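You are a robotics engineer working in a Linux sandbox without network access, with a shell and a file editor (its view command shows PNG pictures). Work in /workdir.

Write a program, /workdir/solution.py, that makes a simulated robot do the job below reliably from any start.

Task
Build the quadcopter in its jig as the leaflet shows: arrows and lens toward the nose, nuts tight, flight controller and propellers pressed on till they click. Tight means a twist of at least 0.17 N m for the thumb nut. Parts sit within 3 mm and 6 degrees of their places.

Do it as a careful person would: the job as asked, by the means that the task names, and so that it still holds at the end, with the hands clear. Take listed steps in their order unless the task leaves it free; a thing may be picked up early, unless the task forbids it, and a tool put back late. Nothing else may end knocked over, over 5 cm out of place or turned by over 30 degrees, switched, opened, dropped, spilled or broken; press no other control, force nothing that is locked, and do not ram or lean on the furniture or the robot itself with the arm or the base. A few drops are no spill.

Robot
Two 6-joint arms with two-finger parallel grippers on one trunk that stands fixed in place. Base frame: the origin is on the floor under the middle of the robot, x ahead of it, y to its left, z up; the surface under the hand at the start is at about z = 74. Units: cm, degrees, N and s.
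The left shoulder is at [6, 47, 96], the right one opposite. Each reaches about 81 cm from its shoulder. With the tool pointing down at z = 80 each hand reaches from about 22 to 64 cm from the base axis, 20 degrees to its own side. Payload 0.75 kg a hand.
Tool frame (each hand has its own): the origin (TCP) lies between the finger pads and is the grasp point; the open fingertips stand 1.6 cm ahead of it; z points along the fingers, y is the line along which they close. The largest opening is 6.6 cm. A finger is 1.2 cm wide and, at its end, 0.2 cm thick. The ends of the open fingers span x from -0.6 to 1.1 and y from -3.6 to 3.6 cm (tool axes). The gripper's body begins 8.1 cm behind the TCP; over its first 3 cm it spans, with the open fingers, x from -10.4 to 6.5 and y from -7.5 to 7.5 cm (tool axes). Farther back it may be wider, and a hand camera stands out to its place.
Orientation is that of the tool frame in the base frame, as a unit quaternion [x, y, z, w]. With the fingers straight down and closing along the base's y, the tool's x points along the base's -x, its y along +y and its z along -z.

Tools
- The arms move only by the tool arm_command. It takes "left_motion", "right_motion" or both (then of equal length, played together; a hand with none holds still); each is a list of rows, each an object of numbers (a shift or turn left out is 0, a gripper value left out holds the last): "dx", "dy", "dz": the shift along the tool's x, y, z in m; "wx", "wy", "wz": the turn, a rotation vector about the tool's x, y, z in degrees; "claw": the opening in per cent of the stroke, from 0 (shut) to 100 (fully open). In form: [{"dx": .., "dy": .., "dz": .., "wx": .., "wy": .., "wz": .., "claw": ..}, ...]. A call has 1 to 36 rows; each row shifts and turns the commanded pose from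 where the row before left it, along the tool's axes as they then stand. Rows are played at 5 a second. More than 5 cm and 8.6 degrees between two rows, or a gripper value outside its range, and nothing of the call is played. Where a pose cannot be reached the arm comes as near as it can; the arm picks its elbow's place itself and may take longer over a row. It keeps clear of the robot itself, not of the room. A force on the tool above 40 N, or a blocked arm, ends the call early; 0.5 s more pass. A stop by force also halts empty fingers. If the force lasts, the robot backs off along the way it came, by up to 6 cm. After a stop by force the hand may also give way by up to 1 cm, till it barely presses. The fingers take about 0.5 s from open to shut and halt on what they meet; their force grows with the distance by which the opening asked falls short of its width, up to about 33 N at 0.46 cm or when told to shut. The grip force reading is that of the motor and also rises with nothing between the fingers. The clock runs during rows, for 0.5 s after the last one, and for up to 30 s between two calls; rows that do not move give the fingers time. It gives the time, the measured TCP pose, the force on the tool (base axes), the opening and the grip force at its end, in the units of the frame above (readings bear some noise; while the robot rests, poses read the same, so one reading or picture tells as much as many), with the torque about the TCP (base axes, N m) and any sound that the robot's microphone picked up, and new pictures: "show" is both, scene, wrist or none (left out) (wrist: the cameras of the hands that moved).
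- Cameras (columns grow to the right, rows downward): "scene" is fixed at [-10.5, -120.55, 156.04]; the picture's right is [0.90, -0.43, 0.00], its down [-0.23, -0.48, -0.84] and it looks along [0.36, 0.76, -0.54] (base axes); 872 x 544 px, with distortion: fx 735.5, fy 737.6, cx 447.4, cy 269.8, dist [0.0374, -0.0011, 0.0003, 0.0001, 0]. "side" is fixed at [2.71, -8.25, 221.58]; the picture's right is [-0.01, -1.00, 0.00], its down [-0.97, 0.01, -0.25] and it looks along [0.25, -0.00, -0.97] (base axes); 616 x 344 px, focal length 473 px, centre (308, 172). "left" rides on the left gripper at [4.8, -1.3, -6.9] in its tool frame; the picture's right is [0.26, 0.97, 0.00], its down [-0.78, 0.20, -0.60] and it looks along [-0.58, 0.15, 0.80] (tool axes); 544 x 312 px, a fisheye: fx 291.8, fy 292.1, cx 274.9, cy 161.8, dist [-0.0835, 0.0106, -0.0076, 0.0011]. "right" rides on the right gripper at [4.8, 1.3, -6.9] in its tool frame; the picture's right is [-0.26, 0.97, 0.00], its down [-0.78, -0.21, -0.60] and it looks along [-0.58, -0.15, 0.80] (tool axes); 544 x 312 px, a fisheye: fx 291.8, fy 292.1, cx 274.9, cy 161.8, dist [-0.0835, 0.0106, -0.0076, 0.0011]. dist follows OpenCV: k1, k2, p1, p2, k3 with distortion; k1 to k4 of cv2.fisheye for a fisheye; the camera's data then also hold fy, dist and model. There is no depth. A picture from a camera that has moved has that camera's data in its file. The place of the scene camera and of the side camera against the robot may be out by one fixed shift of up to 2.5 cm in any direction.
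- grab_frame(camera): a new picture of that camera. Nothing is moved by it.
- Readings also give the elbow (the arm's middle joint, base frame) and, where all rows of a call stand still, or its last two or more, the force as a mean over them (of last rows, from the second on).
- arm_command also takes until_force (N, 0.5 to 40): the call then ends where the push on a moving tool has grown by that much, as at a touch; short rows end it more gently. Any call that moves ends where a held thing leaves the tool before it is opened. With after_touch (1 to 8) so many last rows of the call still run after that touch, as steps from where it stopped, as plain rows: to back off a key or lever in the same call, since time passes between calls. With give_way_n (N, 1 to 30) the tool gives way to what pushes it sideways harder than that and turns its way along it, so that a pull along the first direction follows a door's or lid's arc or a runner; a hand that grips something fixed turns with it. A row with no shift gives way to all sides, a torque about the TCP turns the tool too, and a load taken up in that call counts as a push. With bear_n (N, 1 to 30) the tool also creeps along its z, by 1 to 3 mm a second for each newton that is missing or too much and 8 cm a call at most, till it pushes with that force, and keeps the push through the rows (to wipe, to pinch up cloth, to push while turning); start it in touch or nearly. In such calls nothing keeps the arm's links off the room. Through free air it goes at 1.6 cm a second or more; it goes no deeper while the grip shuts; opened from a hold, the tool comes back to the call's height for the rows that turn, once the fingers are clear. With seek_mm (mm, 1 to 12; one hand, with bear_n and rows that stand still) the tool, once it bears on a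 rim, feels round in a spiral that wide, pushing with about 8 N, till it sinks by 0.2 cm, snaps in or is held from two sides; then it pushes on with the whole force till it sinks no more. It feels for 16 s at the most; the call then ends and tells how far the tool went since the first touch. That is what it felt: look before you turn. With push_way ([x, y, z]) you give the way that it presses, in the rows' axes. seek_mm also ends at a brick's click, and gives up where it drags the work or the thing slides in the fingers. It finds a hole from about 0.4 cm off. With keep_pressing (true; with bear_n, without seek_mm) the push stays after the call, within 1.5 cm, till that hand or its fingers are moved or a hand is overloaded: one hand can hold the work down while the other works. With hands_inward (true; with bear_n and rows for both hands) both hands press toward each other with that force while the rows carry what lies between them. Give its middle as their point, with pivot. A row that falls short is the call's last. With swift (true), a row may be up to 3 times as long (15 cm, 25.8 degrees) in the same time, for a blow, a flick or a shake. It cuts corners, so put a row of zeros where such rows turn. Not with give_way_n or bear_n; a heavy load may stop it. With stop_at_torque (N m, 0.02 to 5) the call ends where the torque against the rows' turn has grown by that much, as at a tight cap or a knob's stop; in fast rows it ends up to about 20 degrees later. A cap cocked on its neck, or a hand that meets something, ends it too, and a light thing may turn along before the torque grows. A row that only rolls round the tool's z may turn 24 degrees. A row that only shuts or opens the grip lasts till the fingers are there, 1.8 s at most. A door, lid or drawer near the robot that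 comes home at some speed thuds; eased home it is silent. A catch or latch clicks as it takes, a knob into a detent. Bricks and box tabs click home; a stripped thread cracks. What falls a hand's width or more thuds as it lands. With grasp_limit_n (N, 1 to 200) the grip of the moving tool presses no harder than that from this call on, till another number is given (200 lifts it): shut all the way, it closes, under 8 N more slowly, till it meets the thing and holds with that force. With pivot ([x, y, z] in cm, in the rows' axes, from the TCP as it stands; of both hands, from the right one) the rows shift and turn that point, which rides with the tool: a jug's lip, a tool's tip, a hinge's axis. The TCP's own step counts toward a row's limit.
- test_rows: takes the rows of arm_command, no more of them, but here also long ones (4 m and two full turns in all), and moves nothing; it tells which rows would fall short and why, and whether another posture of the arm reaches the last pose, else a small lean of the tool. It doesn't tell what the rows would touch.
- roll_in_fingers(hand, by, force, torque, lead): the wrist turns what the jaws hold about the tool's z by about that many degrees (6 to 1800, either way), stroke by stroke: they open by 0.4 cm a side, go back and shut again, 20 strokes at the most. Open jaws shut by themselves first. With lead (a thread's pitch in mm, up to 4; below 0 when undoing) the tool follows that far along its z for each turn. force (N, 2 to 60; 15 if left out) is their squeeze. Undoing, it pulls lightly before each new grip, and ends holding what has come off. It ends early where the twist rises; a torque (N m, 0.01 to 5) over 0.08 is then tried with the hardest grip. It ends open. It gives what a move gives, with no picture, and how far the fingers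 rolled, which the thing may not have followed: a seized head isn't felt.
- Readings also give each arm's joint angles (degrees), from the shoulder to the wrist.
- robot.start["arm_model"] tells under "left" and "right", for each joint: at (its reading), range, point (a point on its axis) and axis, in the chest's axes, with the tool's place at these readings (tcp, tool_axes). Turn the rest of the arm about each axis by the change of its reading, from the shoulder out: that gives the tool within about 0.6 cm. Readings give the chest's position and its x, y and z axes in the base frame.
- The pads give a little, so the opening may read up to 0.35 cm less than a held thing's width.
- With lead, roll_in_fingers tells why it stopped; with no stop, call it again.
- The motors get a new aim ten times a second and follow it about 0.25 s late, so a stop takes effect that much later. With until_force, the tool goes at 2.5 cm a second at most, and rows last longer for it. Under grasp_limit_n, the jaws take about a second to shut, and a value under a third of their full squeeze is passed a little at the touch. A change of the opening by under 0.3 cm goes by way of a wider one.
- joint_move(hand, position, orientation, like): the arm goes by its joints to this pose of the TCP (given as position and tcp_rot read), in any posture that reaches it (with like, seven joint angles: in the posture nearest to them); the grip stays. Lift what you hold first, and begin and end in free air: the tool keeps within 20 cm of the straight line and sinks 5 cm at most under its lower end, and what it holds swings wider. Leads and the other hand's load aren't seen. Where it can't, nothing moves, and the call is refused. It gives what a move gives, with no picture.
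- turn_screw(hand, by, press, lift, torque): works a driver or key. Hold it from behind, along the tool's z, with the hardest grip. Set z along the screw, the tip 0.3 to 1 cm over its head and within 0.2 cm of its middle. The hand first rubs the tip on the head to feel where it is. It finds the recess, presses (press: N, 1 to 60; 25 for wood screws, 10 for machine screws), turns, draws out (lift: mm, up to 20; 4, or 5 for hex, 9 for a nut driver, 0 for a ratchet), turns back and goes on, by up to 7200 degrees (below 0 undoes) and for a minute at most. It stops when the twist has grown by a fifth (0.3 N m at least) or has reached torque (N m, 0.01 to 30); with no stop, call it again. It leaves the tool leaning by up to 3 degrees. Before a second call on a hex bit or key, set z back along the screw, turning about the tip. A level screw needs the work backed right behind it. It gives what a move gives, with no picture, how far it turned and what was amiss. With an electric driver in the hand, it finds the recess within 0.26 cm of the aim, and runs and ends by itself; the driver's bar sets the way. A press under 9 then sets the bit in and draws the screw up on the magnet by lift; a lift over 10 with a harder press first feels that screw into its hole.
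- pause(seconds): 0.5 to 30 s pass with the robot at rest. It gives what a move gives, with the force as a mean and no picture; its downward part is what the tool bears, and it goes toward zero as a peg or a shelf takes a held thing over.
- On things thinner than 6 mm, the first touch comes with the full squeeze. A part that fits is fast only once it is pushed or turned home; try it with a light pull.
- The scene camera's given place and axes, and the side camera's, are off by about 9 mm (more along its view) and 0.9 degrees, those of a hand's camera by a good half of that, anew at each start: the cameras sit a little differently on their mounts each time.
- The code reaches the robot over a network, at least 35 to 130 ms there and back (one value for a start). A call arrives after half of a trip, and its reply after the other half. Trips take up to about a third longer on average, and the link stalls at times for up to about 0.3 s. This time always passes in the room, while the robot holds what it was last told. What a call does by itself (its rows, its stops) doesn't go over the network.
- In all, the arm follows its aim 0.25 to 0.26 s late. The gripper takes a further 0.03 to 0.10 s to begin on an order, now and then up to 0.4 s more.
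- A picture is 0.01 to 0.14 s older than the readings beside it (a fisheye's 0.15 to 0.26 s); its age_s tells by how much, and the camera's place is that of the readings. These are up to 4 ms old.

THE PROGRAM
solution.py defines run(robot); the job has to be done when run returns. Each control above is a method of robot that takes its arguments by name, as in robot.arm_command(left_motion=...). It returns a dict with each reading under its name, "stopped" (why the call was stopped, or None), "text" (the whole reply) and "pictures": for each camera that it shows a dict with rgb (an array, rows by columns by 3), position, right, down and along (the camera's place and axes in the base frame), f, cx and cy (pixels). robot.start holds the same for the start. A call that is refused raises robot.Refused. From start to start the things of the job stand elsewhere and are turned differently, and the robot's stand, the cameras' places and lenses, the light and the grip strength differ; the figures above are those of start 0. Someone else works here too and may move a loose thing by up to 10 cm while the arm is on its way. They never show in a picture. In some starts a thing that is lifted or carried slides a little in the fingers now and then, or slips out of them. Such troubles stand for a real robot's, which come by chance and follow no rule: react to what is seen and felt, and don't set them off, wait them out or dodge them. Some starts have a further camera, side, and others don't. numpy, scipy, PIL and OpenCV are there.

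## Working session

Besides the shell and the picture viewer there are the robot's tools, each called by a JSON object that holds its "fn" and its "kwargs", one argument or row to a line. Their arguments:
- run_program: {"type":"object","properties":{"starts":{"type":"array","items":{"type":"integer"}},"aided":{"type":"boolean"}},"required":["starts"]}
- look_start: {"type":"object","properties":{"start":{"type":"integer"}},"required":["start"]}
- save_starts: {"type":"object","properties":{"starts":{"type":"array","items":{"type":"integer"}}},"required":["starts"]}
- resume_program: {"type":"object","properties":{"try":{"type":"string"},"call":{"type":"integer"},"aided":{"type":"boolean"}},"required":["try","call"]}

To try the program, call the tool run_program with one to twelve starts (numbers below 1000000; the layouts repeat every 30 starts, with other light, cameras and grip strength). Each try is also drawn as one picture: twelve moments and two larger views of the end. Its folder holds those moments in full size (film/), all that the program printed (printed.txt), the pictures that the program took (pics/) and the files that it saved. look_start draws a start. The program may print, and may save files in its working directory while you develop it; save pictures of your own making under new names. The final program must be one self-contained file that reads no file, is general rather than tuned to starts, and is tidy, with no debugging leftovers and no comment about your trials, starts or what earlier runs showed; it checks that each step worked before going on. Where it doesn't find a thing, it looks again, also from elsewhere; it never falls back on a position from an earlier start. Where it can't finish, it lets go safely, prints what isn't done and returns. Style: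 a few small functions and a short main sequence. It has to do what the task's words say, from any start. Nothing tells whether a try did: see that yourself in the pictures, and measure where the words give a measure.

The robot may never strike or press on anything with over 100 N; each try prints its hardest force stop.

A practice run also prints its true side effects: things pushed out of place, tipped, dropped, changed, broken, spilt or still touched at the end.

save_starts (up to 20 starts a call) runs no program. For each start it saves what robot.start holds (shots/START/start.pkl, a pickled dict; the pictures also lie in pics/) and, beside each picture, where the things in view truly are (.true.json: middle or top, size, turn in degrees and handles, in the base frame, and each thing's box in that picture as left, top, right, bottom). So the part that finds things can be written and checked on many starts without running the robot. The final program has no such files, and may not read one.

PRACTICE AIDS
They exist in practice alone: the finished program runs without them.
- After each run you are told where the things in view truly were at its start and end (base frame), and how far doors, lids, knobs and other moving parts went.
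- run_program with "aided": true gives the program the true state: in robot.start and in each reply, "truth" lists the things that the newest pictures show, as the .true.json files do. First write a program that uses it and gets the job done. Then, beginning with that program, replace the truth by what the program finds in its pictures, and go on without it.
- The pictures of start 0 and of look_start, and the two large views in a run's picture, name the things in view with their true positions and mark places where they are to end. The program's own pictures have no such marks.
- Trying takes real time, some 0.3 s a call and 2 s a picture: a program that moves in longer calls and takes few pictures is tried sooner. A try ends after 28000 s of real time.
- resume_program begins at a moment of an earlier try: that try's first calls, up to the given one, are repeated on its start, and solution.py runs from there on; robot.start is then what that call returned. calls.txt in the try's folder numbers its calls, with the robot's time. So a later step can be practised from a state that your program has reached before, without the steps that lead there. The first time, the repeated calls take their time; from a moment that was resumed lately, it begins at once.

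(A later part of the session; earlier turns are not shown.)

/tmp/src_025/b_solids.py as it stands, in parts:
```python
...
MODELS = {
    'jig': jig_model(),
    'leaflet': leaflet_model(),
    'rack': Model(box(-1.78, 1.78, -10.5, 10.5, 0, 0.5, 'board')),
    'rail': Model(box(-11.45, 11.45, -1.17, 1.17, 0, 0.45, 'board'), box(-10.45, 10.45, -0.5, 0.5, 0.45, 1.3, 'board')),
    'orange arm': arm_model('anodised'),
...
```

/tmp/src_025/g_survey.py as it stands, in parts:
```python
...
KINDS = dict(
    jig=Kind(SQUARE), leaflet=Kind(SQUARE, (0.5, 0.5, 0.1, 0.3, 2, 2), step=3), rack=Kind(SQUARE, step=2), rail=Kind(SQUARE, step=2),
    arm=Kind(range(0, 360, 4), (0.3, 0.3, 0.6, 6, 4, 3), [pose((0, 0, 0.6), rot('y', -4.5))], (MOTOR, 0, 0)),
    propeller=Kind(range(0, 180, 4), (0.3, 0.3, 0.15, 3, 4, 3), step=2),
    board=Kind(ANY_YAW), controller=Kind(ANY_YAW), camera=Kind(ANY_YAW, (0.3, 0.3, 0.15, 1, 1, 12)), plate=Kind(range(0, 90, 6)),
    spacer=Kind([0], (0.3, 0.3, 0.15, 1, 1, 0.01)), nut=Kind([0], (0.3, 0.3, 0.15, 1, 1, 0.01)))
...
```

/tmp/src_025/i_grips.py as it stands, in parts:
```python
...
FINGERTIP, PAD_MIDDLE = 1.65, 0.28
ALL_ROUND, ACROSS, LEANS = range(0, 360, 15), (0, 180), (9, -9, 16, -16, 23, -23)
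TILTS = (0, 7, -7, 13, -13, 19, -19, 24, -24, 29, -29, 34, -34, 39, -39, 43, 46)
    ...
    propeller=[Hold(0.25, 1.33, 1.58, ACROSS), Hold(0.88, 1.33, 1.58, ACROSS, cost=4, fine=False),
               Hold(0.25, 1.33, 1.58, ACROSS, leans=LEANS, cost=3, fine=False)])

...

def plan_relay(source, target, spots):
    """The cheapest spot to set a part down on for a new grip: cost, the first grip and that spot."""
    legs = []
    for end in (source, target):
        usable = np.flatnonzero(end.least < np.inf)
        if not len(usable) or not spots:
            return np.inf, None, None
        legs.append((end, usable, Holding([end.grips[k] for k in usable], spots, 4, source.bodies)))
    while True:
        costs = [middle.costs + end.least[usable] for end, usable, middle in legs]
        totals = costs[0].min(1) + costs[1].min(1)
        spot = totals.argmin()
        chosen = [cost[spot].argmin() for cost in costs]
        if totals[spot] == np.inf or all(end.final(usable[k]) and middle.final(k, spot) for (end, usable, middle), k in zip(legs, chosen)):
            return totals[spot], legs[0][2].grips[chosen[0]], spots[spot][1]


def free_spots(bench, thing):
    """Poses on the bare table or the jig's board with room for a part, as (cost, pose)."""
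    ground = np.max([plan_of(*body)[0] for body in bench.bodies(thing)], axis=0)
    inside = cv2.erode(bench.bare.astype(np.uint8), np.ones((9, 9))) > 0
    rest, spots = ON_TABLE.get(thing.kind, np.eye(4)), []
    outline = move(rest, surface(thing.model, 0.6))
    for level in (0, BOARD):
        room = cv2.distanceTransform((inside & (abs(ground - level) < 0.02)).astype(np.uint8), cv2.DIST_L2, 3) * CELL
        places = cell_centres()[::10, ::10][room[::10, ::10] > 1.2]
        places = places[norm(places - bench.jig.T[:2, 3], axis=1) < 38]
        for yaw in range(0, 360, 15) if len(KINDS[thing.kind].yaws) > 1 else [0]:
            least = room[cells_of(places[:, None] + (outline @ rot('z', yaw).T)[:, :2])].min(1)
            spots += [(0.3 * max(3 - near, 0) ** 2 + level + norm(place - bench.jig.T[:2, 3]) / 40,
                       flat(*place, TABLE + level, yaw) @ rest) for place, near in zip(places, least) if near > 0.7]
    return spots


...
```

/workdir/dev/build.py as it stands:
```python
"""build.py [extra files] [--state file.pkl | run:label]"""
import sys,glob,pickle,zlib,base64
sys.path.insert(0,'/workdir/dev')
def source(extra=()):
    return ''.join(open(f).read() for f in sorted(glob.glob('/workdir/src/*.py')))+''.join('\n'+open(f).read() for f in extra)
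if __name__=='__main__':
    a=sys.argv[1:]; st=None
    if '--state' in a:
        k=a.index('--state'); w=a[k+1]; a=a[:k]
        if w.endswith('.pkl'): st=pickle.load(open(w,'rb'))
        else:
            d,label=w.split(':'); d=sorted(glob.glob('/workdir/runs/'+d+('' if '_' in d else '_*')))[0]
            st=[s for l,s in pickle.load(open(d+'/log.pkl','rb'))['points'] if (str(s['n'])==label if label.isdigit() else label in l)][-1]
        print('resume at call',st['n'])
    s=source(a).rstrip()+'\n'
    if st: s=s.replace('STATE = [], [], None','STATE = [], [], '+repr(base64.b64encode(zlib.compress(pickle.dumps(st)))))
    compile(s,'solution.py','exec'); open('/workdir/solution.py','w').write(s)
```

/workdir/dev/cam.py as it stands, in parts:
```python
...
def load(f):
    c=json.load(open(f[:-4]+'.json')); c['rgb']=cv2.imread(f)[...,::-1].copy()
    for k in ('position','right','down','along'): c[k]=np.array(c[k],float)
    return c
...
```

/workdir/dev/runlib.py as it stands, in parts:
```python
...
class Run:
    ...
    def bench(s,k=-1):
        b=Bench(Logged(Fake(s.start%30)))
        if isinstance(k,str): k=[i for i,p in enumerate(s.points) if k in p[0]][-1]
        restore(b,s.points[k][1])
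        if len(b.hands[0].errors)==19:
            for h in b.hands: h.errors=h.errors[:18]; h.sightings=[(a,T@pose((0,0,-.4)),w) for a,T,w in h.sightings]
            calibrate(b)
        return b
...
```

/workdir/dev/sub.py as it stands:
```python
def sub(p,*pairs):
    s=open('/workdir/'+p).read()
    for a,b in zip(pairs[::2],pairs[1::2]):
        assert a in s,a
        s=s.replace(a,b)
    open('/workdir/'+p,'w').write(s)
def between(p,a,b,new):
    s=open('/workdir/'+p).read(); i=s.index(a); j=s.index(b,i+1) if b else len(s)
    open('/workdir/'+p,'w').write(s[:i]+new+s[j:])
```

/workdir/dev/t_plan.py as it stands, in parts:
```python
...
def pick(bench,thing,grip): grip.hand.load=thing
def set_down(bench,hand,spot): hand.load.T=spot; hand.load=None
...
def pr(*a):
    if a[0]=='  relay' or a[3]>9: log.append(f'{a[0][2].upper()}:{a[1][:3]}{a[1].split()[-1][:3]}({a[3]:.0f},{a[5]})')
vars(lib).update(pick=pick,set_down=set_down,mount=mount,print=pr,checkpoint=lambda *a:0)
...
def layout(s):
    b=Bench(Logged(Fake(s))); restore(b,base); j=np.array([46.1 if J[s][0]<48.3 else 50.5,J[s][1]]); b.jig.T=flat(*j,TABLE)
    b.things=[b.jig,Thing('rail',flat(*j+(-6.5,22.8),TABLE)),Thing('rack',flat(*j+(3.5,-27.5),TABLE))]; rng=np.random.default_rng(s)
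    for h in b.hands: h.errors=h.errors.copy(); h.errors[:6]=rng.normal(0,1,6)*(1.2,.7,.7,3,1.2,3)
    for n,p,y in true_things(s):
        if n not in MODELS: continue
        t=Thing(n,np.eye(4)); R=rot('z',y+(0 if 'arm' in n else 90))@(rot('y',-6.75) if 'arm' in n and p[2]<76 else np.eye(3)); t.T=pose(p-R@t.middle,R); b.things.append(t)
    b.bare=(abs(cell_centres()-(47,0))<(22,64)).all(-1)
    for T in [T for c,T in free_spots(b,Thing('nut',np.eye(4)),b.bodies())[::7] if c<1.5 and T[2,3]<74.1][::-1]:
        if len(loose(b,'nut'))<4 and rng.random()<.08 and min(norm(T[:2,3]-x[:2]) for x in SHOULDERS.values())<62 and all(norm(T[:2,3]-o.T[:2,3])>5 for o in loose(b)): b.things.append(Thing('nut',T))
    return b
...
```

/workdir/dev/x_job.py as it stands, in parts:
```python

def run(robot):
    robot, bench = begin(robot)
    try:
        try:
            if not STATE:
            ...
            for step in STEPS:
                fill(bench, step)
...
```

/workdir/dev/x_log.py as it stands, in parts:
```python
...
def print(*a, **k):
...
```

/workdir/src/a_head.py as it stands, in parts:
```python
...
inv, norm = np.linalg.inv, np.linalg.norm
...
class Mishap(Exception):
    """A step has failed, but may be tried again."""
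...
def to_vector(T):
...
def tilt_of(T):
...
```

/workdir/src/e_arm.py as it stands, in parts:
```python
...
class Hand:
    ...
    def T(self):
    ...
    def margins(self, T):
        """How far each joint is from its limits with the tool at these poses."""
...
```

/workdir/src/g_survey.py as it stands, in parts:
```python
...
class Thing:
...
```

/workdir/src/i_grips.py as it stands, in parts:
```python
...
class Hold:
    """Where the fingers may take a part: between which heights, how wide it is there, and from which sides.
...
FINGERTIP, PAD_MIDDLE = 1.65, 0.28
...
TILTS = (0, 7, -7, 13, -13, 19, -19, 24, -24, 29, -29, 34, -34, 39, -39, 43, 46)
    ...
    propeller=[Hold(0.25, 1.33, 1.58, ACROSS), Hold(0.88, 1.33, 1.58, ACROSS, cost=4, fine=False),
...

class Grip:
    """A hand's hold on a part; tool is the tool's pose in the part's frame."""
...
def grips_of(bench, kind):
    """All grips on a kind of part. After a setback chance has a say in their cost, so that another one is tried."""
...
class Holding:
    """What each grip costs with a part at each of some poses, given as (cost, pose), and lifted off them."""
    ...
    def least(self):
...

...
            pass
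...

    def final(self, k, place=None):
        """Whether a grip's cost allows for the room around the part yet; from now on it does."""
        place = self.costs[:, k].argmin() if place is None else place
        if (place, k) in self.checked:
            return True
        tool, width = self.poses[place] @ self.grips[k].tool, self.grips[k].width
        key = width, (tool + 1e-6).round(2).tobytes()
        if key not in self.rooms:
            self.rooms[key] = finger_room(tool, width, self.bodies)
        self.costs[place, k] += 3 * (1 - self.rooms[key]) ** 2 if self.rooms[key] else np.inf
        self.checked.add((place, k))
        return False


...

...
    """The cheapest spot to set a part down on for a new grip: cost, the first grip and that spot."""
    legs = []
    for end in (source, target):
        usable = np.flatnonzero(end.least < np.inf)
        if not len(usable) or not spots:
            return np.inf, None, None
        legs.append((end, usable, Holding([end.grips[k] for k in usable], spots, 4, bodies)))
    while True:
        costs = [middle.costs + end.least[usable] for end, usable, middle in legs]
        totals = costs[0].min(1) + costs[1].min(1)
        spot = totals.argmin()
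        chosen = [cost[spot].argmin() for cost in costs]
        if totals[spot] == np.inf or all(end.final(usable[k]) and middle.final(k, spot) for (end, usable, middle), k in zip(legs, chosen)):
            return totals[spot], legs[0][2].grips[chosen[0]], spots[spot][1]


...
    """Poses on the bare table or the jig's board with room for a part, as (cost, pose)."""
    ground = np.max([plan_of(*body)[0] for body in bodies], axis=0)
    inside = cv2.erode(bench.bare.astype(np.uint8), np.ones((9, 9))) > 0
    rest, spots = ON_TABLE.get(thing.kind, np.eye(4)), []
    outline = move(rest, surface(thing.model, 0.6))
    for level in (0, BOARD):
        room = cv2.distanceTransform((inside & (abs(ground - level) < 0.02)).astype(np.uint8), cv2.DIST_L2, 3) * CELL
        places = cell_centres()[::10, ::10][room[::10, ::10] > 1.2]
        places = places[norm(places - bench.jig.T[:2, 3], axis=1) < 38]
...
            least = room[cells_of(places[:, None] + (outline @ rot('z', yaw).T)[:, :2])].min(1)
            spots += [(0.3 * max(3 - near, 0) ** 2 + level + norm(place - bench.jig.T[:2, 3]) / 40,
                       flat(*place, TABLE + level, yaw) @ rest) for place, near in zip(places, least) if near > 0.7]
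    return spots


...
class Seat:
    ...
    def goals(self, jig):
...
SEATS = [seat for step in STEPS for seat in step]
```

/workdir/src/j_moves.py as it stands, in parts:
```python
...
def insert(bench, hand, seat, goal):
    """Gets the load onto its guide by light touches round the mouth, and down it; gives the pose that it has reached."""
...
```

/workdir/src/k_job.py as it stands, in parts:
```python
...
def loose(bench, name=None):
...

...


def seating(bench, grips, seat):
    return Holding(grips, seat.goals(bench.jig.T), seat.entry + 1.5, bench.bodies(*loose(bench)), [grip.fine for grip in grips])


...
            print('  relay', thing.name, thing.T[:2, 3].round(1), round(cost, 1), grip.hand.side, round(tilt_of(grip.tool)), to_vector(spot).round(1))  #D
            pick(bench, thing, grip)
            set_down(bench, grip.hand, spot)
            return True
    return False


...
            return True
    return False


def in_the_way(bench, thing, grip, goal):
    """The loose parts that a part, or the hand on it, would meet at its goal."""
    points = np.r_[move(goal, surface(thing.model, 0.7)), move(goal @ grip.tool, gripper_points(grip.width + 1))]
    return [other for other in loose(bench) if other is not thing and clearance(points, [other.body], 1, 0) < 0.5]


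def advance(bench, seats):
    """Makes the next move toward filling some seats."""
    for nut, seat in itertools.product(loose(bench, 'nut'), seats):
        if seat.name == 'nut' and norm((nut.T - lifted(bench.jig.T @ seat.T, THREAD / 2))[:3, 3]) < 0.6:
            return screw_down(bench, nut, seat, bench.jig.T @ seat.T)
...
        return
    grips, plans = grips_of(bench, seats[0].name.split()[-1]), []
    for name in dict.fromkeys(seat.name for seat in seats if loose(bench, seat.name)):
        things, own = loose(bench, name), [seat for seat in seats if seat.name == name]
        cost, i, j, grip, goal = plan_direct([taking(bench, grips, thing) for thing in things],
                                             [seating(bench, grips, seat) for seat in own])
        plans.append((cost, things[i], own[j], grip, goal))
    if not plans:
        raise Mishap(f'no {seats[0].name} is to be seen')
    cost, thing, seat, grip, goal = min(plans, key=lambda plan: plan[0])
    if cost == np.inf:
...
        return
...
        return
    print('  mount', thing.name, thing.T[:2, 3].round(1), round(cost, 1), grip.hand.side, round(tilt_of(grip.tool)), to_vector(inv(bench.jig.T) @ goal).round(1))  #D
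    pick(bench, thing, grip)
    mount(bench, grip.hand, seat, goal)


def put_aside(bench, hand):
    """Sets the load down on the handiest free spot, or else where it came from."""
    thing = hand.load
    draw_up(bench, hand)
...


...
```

```bash
cd /workdir && python3 - <<'E'
import sys; sys.path.insert(0,'dev')
from sub import *
sub('src/i_grips.py',
"""               Hold(0.25, 1.33, 1.58, ACROSS, leans=LEANS, cost=3, fine=False)])""",
"""               Hold(0.25, 1.33, 1.58, ACROSS, leans=LEANS, cost=3, fine=False),
               Hold(0.25, 1.33, 1.58, ASKEW, leans=(0, 12, -12, 23, -23), cost=6, fine=False)])""",
"ALL_ROUND, ACROSS, LEANS = range(0, 360, 15), (0, 180), (9, -9, 16, -16, 23, -23)",
"ALL_ROUND, ACROSS, ASKEW = range(0, 360, 15), (0, 180), (15, -15, 28, -28, 165, -165, 152, -152)\nLEANS = (9, -9, 16, -16, 23, -23)",
"""    def final(self, k, place=None):""",
"""    def cheapest(self):
        while not self.final(self.least.argmin()):
            pass
        return self.least.min()

    def final(self, k, place=None):""",
"def plan_relay(source, target, spots):","def plan_relay(source, target, spots, bodies):",
"spots, 4, source.bodies)))","spots, 4, bodies)))",
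"def free_spots(bench, thing):","def free_spots(bench, thing, bodies):",
"for body in bench.bodies(thing)], axis=0)","for body in bodies], axis=0)",
"for yaw in range(0, 360, 15) if len(KINDS[thing.kind].yaws) > 1 else [0]:","for yaw in range(0, 360, 15 if len(KINDS[thing.kind].yaws) > 1 else 60):")
between('src/k_job.py','def taking(','def in_the_way','''def taking(bench, grips, thing, coming=()):
    return Holding(grips, [(0, thing.T)], 3, [*bench.bodies(thing), *coming])


def seating(bench, grips, seat):
    return Holding(grips, seat.goals(bench.jig.T), seat.entry + 1.5, bench.bodies(*loose(bench)), [grip.fine for grip in grips])


def relay(bench, thing, seats, coming=()):
    """Moves a part to a free spot from which it can go straight to one of some seats; tells whether there is one."""
    grips, bodies = grips_of(bench, thing.kind), [*bench.bodies(thing), *coming]
    source, spots = taking(bench, grips, thing), free_spots(bench, thing, bodies)
    for seat in (seat for seat in seats if seat.name == thing.name):
        cost, grip, spot = plan_relay(source, seating(bench, grips, seat), spots, bodies)
        if cost < np.inf:
            print('  relay', thing.name, thing.T[:2, 3].round(1), round(cost, 1), grip.hand.side, round(tilt_of(grip.tool)), to_vector(spot).round(1))  #D
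            pick(bench, thing, grip)
            set_down(bench, grip.hand, spot)
            return True
    return False


def bring_out(bench):
    """Moves a part that the growing quadcopter would hem in; tells whether there was one."""
    coming = [(MODELS[seat.name], bench.jig.T @ seat.T) for seat in SEATS]
    for thing in (thing for thing in loose(bench) if thing.kind != 'arm'):
        grips = grips_of(bench, thing.kind)
        now, later = taking(bench, grips, thing).cheapest(), taking(bench, grips, thing, coming).cheapest()
        if later > max(now + 1, 5) and relay(bench, thing, SEATS, coming):
            return True
    return False


''')
sub('src/k_job.py',
"""    grips, plans = grips_of(bench, seats[0].name.split()[-1]), []
""","""    if not bench.filled and bring_out(bench):
        return
    grips, plans = grips_of(bench, seats[0].name.split()[-1]), []
""",
"""    if cost == np.inf:
        return relay(bench, loose(bench, seat.name), seat)
    for other in in_the_way(bench, thing, grip, goal):
        return relay(bench, [other], next(place for place in SEATS if place.name == other.name))
""","""    if cost == np.inf:
        if not any(relay(bench, thing, seats) for thing in loose(bench) if thing.name in {seat.name for seat in seats}):
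            raise Mishap(f'no way was found to bring a {seat.name} to its place')
        return
    if any(relay(bench, other, SEATS, [(thing.model, goal)]) for other in in_the_way(bench, thing, grip, goal)):
        return
""",
"""    spots = Holding([Grip(hand, inv(hand.held), hand.width)], [*free_spots(bench, thing), (20, thing.source)], 4, bench.bodies(thing))
    while not spots.final(0):
        pass
    set_down(bench, hand, spots.poses[spots.costs.argmin() if spots.least < np.inf else -1])
""","""    bodies = bench.bodies(thing)
    spots = Holding([Grip(hand, inv(hand.held), hand.width)], [*free_spots(bench, thing, bodies), (20, thing.source)], 4, bodies)
    set_down(bench, hand, spots.poses[spots.costs.argmin()] if spots.cheapest() < np.inf else thing.source)
""")
sub('dev/t_plan.py',"free_spots(b,Thing('nut',np.eye(4))) if c<1","free_spots(b,Thing('nut',np.eye(4)),b.bodies())[::7] if c<1.5","rng.random()<.05","rng.random()<.08",
"log.append(f'{a[0][2].upper()}:{a[1][:9]}({a[3]:.0f},{a[5]})')","log.append(f'{a[0][2].upper()}:{a[1][:3]}{a[1].split()[-1][:3]}({a[3]:.0f},{a[5]})')")
E
(python3 dev/t_plan.py $(seq 0 14) > /tmp/p1.txt 2>&1 &) ; python3 dev/t_plan.py $(seq 15 29) > /tmp/p2.txt 2>&1; sleep 15; cat /tmp/p1.txt /tmp/p2.txt
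```

```text
0 [46.1 -7.8] R:oraarm(1,0) R:silarm(2,0) nr0/270 nr0/270 nr7/120 nr0/270 R:orapro(12,23) R:whipro(10,0) 19
1 [50.5 12.2] R:whipro(14,21) R:oraarm(2,0) R:powboa(2,0) R:flicon(1,0) R:camcam(1,0) M:spaspa(11,46) R:spaspa(1,0) nl0/270 nl0/270 nl13/135 nl0/270 R:orapro(14,24) 18
2 [50.5 12.8] R:orapro(15,24) R:oraarm(2,0) R:flicon(10,46) M:spaspa(14,46) R:spaspa(12,46) R:spaspa(1,0) M:toppla(14,46) nl0/270 nl0/270 nl0/270 nl7/120 M:whipro(11,13) R:orapro(20,21) 16
3 [46.1  2. ] R:silarm(3,0) nl0/270 nl13/135 nr7/120 nr19/90 10
4 [46.1  7.2] R:silarm(1,0) R:camcam(7,9) nl0/270 nl0/270 nl0/270 nl13/135 R:whipro(11,17) 15
5 [46.1  7.2] R:powboa(6,0) R:camcam(22,44) nl0/270 nl0/270 nl0/270 nl13/135 R:whipro(14,39) 13
6 [46.1  2. ] R:oraarm(4,0) R:silarm(7,0) R:silarm(7,0) nl0/270 nl13/135 nr7/120 nr19/90 12
7 [46.1  6.8] R:whipro(14,34) R:powboa(4,0) nl0/270 nl0/270 nl0/270 nl13/120 13
8 [46.1  7.2] R:powboa(4,0) nl0/270 nl0/270 nl0/270 nl13/135 R:orapro(23,33) 12
9 [50.5  7. ] R:oraarm(4,0) R:silarm(11,0) R:silarm(11,0) M:silarm(10,43) R:powboa(2,0) R:flicon(2,0) R:camcam(3,13) nl0/270 nl13/135 nl7/120 nl24/90 15
10 [ 46.1 -12.8] M:silarm(9,24) R:oraarm(5,19) R:silarm(1,0) nr0/270 nr0/270 nr0/270 nr0/270 11
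11 [46.1 -3. ] M:silarm(10,34) R:silarm(6,13) nr0/270 nr7/120 nr19/90 nr7/135 9
12 [46.1  2. ] R:silarm(7,0) R:silarm(4,0) nl0/270 nl13/135 nr7/120 nr19/90 R:whipro(12,24) 13
13 [50.5 -8.4] R:orapro(14,34) R:flicon(7,34) R:silarm(4,0) R:silarm(3,0) nr0/270 nr7/165 nr7/135 nr19/90 R:whipro(16,16) FAIL no way was found to bring a orange propeller to its place 14
14 [46.1 -8.2] R:silarm(2,0) R:silarm(2,0) nr0/270 nr0/270 nr7/135 nr0/270 10
15 [46.1 14.8] R:flicon(6,24) M:spaspa(10,46) R:spaspa(1,0) M:toppla(11,46) nl0/270 nl0/270 nl0/270 nl0/270 14
16 [46.1  2. ] R:silarm(8,0) R:silarm(6,0) nl0/270 nl13/135 nr7/120 nr19/90 R:whipro(9,9) 12
17 [46.1  6.8] R:camcam(4,19) R:flicon(7,34) R:oraarm(3,0) nl0/270 nl0/270 nl13/120 nl0/270 M:orapro(14,43) 15
18 [46.1 -3. ] M:silarm(12,24) R:oraarm(8,0) R:silarm(4,0) nr0/270 nr13/135 nr7/135 nl24/90 11
19 [46.1  2. ] R:orapro(20,30) R:oraarm(4,0) R:silarm(6,0) nl0/270 nr7/120 nr19/90 nl13/135 R:orapro(12,16) 15
20 [46.1  0.2] R:oraarm(5,0) R:silarm(5,0) R:silarm(5,0) R:camcam(2,7) nl0/270 nr0/270 nr13/90 nl19/120 R:whipro(7,0) 16
21 [46.1  7. ] R:orapro(19,24) nl0/270 nl0/270 nl0/270 nl13/135 M:orapro(15,34) R:whipro(16,46) 12
22 [50.5  1.8] R:spaspa(12,39) R:silarm(10,0) R:oraarm(6,0) R:silarm(9,0) R:powboa(6,0) nl7/120 nr24/120 nr34/90 nl24/90 11
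23 [46.1  2.8] R:silarm(8,0) R:oraarm(4,0) R:silarm(3,0) R:camcam(4,19) nl0/270 nl7/135 nl13/135 nl24/90 12
24 [46.1 -3. ] R:spaspa(12,43) R:silarm(7,13) R:oraarm(8,0) R:silarm(4,0) nr0/270 nr7/120 nr19/90 nr7/135 R:orapro(8,9) R:orapro(13,23) 17
25 [46.1 -2.6] R:whipro(25,47) R:silarm(4,0) R:silarm(4,0) R:flicon(6,19) nr0/270 nl13/135 nr13/135 nl24/90 R:whipro(14,39) 19
26 [46.1 11.8] R:flicon(1,0) R:camcam(1,0) nl0/270 nl0/270 nl0/270 nl0/270 M:orapro(13,46) R:orapro(8,0) 20
27 [50.5 -3. ] R:silarm(5,0) R:oraarm(10,0) R:silarm(10,34) nr7/165 nr19/90 nr19/90 nr29/75 9
28 [46.1  7.2] R:whipro(12,24) R:powboa(4,0) R:camcam(2,7) nl0/270 nl0/270 nl13/135 nl0/270 R:whipro(14,26) 13
29 [46.1 -2.8] R:flicon(11,39) R:oraarm(8,0) R:silarm(4,0) R:silarm(2,0) nr0/270 nr7/135 nr13/135 nl24/90 R:orapro(12,17) 15
```

```bash
cd /workdir && cat > /tmp/far2.py <<'E'
import sys; sys.path.insert(0,'/workdir/dev')
from t_plan import *
b=layout(13); t=[t for t in loose(b,'orange propeller') if t.T[0,3]>70][0]
g=grips_of(b,t.kind); print(to_vector(t.T).round(1),b.hands[1].errors[:6].round(1))
h=taking(b,g,t); ks=np.flatnonzero(h.least<np.inf); [h.final(k) for k in ks]; ks=np.flatnonzero(h.least<np.inf)
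spots=free_spots(b,t,b.bodies(t)); print(len(spots))
for k in ks:
    m=Holding([g[k]],spots,4,b.bodies(t)); n=(m.costs<np.inf).sum(); ids=np.flatnonzero(m.costs[:,0]<np.inf)
    [m.final(0,i) for i in ids[:300]]
    ok=[i for i in ids[:300] if m.costs[i,0]<np.inf]
    print(k,round(h.least[k],1),round(tilt_of(g[k].tool)),b.hands[1].margins(t.T@g[k].tool).round(),n,len(ok),[to_vector(spots[i][1])[[0,1,5]].round().tolist() for i in ok[::12]])
E
python3 /tmp/far2.py; python3 - <<'E'
import json,glob
for f in glob.glob('/workdir/shots/13/pics/*scene.true.json'):
    for t in json.load(open(f))['things']:
        if 'prop' in t['name']: print(t)
E
```

```text
[ 76.1 -32.1  74.    0.    0.   88. ] [ 2.2  0.  -0.4  1.7  0.5 -1.1]
2059
{'name': 'orange propeller', 'centre': [60.7, 5.4, 74.9], 'size': [2.0, 12.7, 1.9], 'yaw': 90.0, 'tilt': 0, 'foot_top_z': [74.0, 75.9], 'box': [318, 336, 386, 351]}
{'name': 'white propeller', 'centre': [59.9, -45.8, 74.9], 'size': [2.0, 12.7, 1.9], 'yaw': 6.0, 'tilt': 0, 'foot_top_z': [74.0, 75.9], 'box': [417, 162, 429, 196]}
{'name': 'orange propeller', 'centre': [76.1, -32.1, 74.9], 'size': [2.0, 12.7, 1.9], 'yaw': -2.0, 'tilt': 0, 'foot_top_z': [74.0, 75.9], 'box': [327, 187, 347, 220]}
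{'name': 'white propeller', 'centre': [66.5, 29.2, 74.9], 'size': [2.0, 12.7, 1.9], 'yaw': -169.0, 'tilt': 0, 'foot_top_z': [74.0, 75.9], 'box': [257, 416, 280, 486]}
```

```bash
cd /workdir && python3 - <<'E'
import sys; sys.path.insert(0,'dev')
from sub import *
sub('src/i_grips.py',
"cost=6, fine=False)])",
"cost=6, fine=False),\n               Hold(0.25, 1.33, 1.58, (42, -42, 138, -138), leans=(12, -12, 23, -23), cost=16, fine=False)])")
E
python3 dev/t_plan.py 13; python3 dev/build.py dev/x_log.py dev/x_job.py; df -h /workdir /tmp | cat; free -m; du -sh runs; rm -rf /tmp/src_026; cp -r src /tmp/src_026
```

```text
13 [50.5 -8.4] R:orapro(14,34) R:flicon(7,34) R:silarm(4,0) R:silarm(3,0) nr0/270 nr7/165 nr7/135 nr19/90 R:orapro(34,40) R:whipro(16,16) 25
Filesystem      Size  Used Avail Use% Mounted on
/dev/vda        252G  2.1G   80G   3% /
/dev/vda        252G  2.1G   80G   3% /
               total        used        free      shared  buff/cache   available
Mem:            3984         395        3517          13         293        3588
Swap:              0           0           0
417M	runs
```

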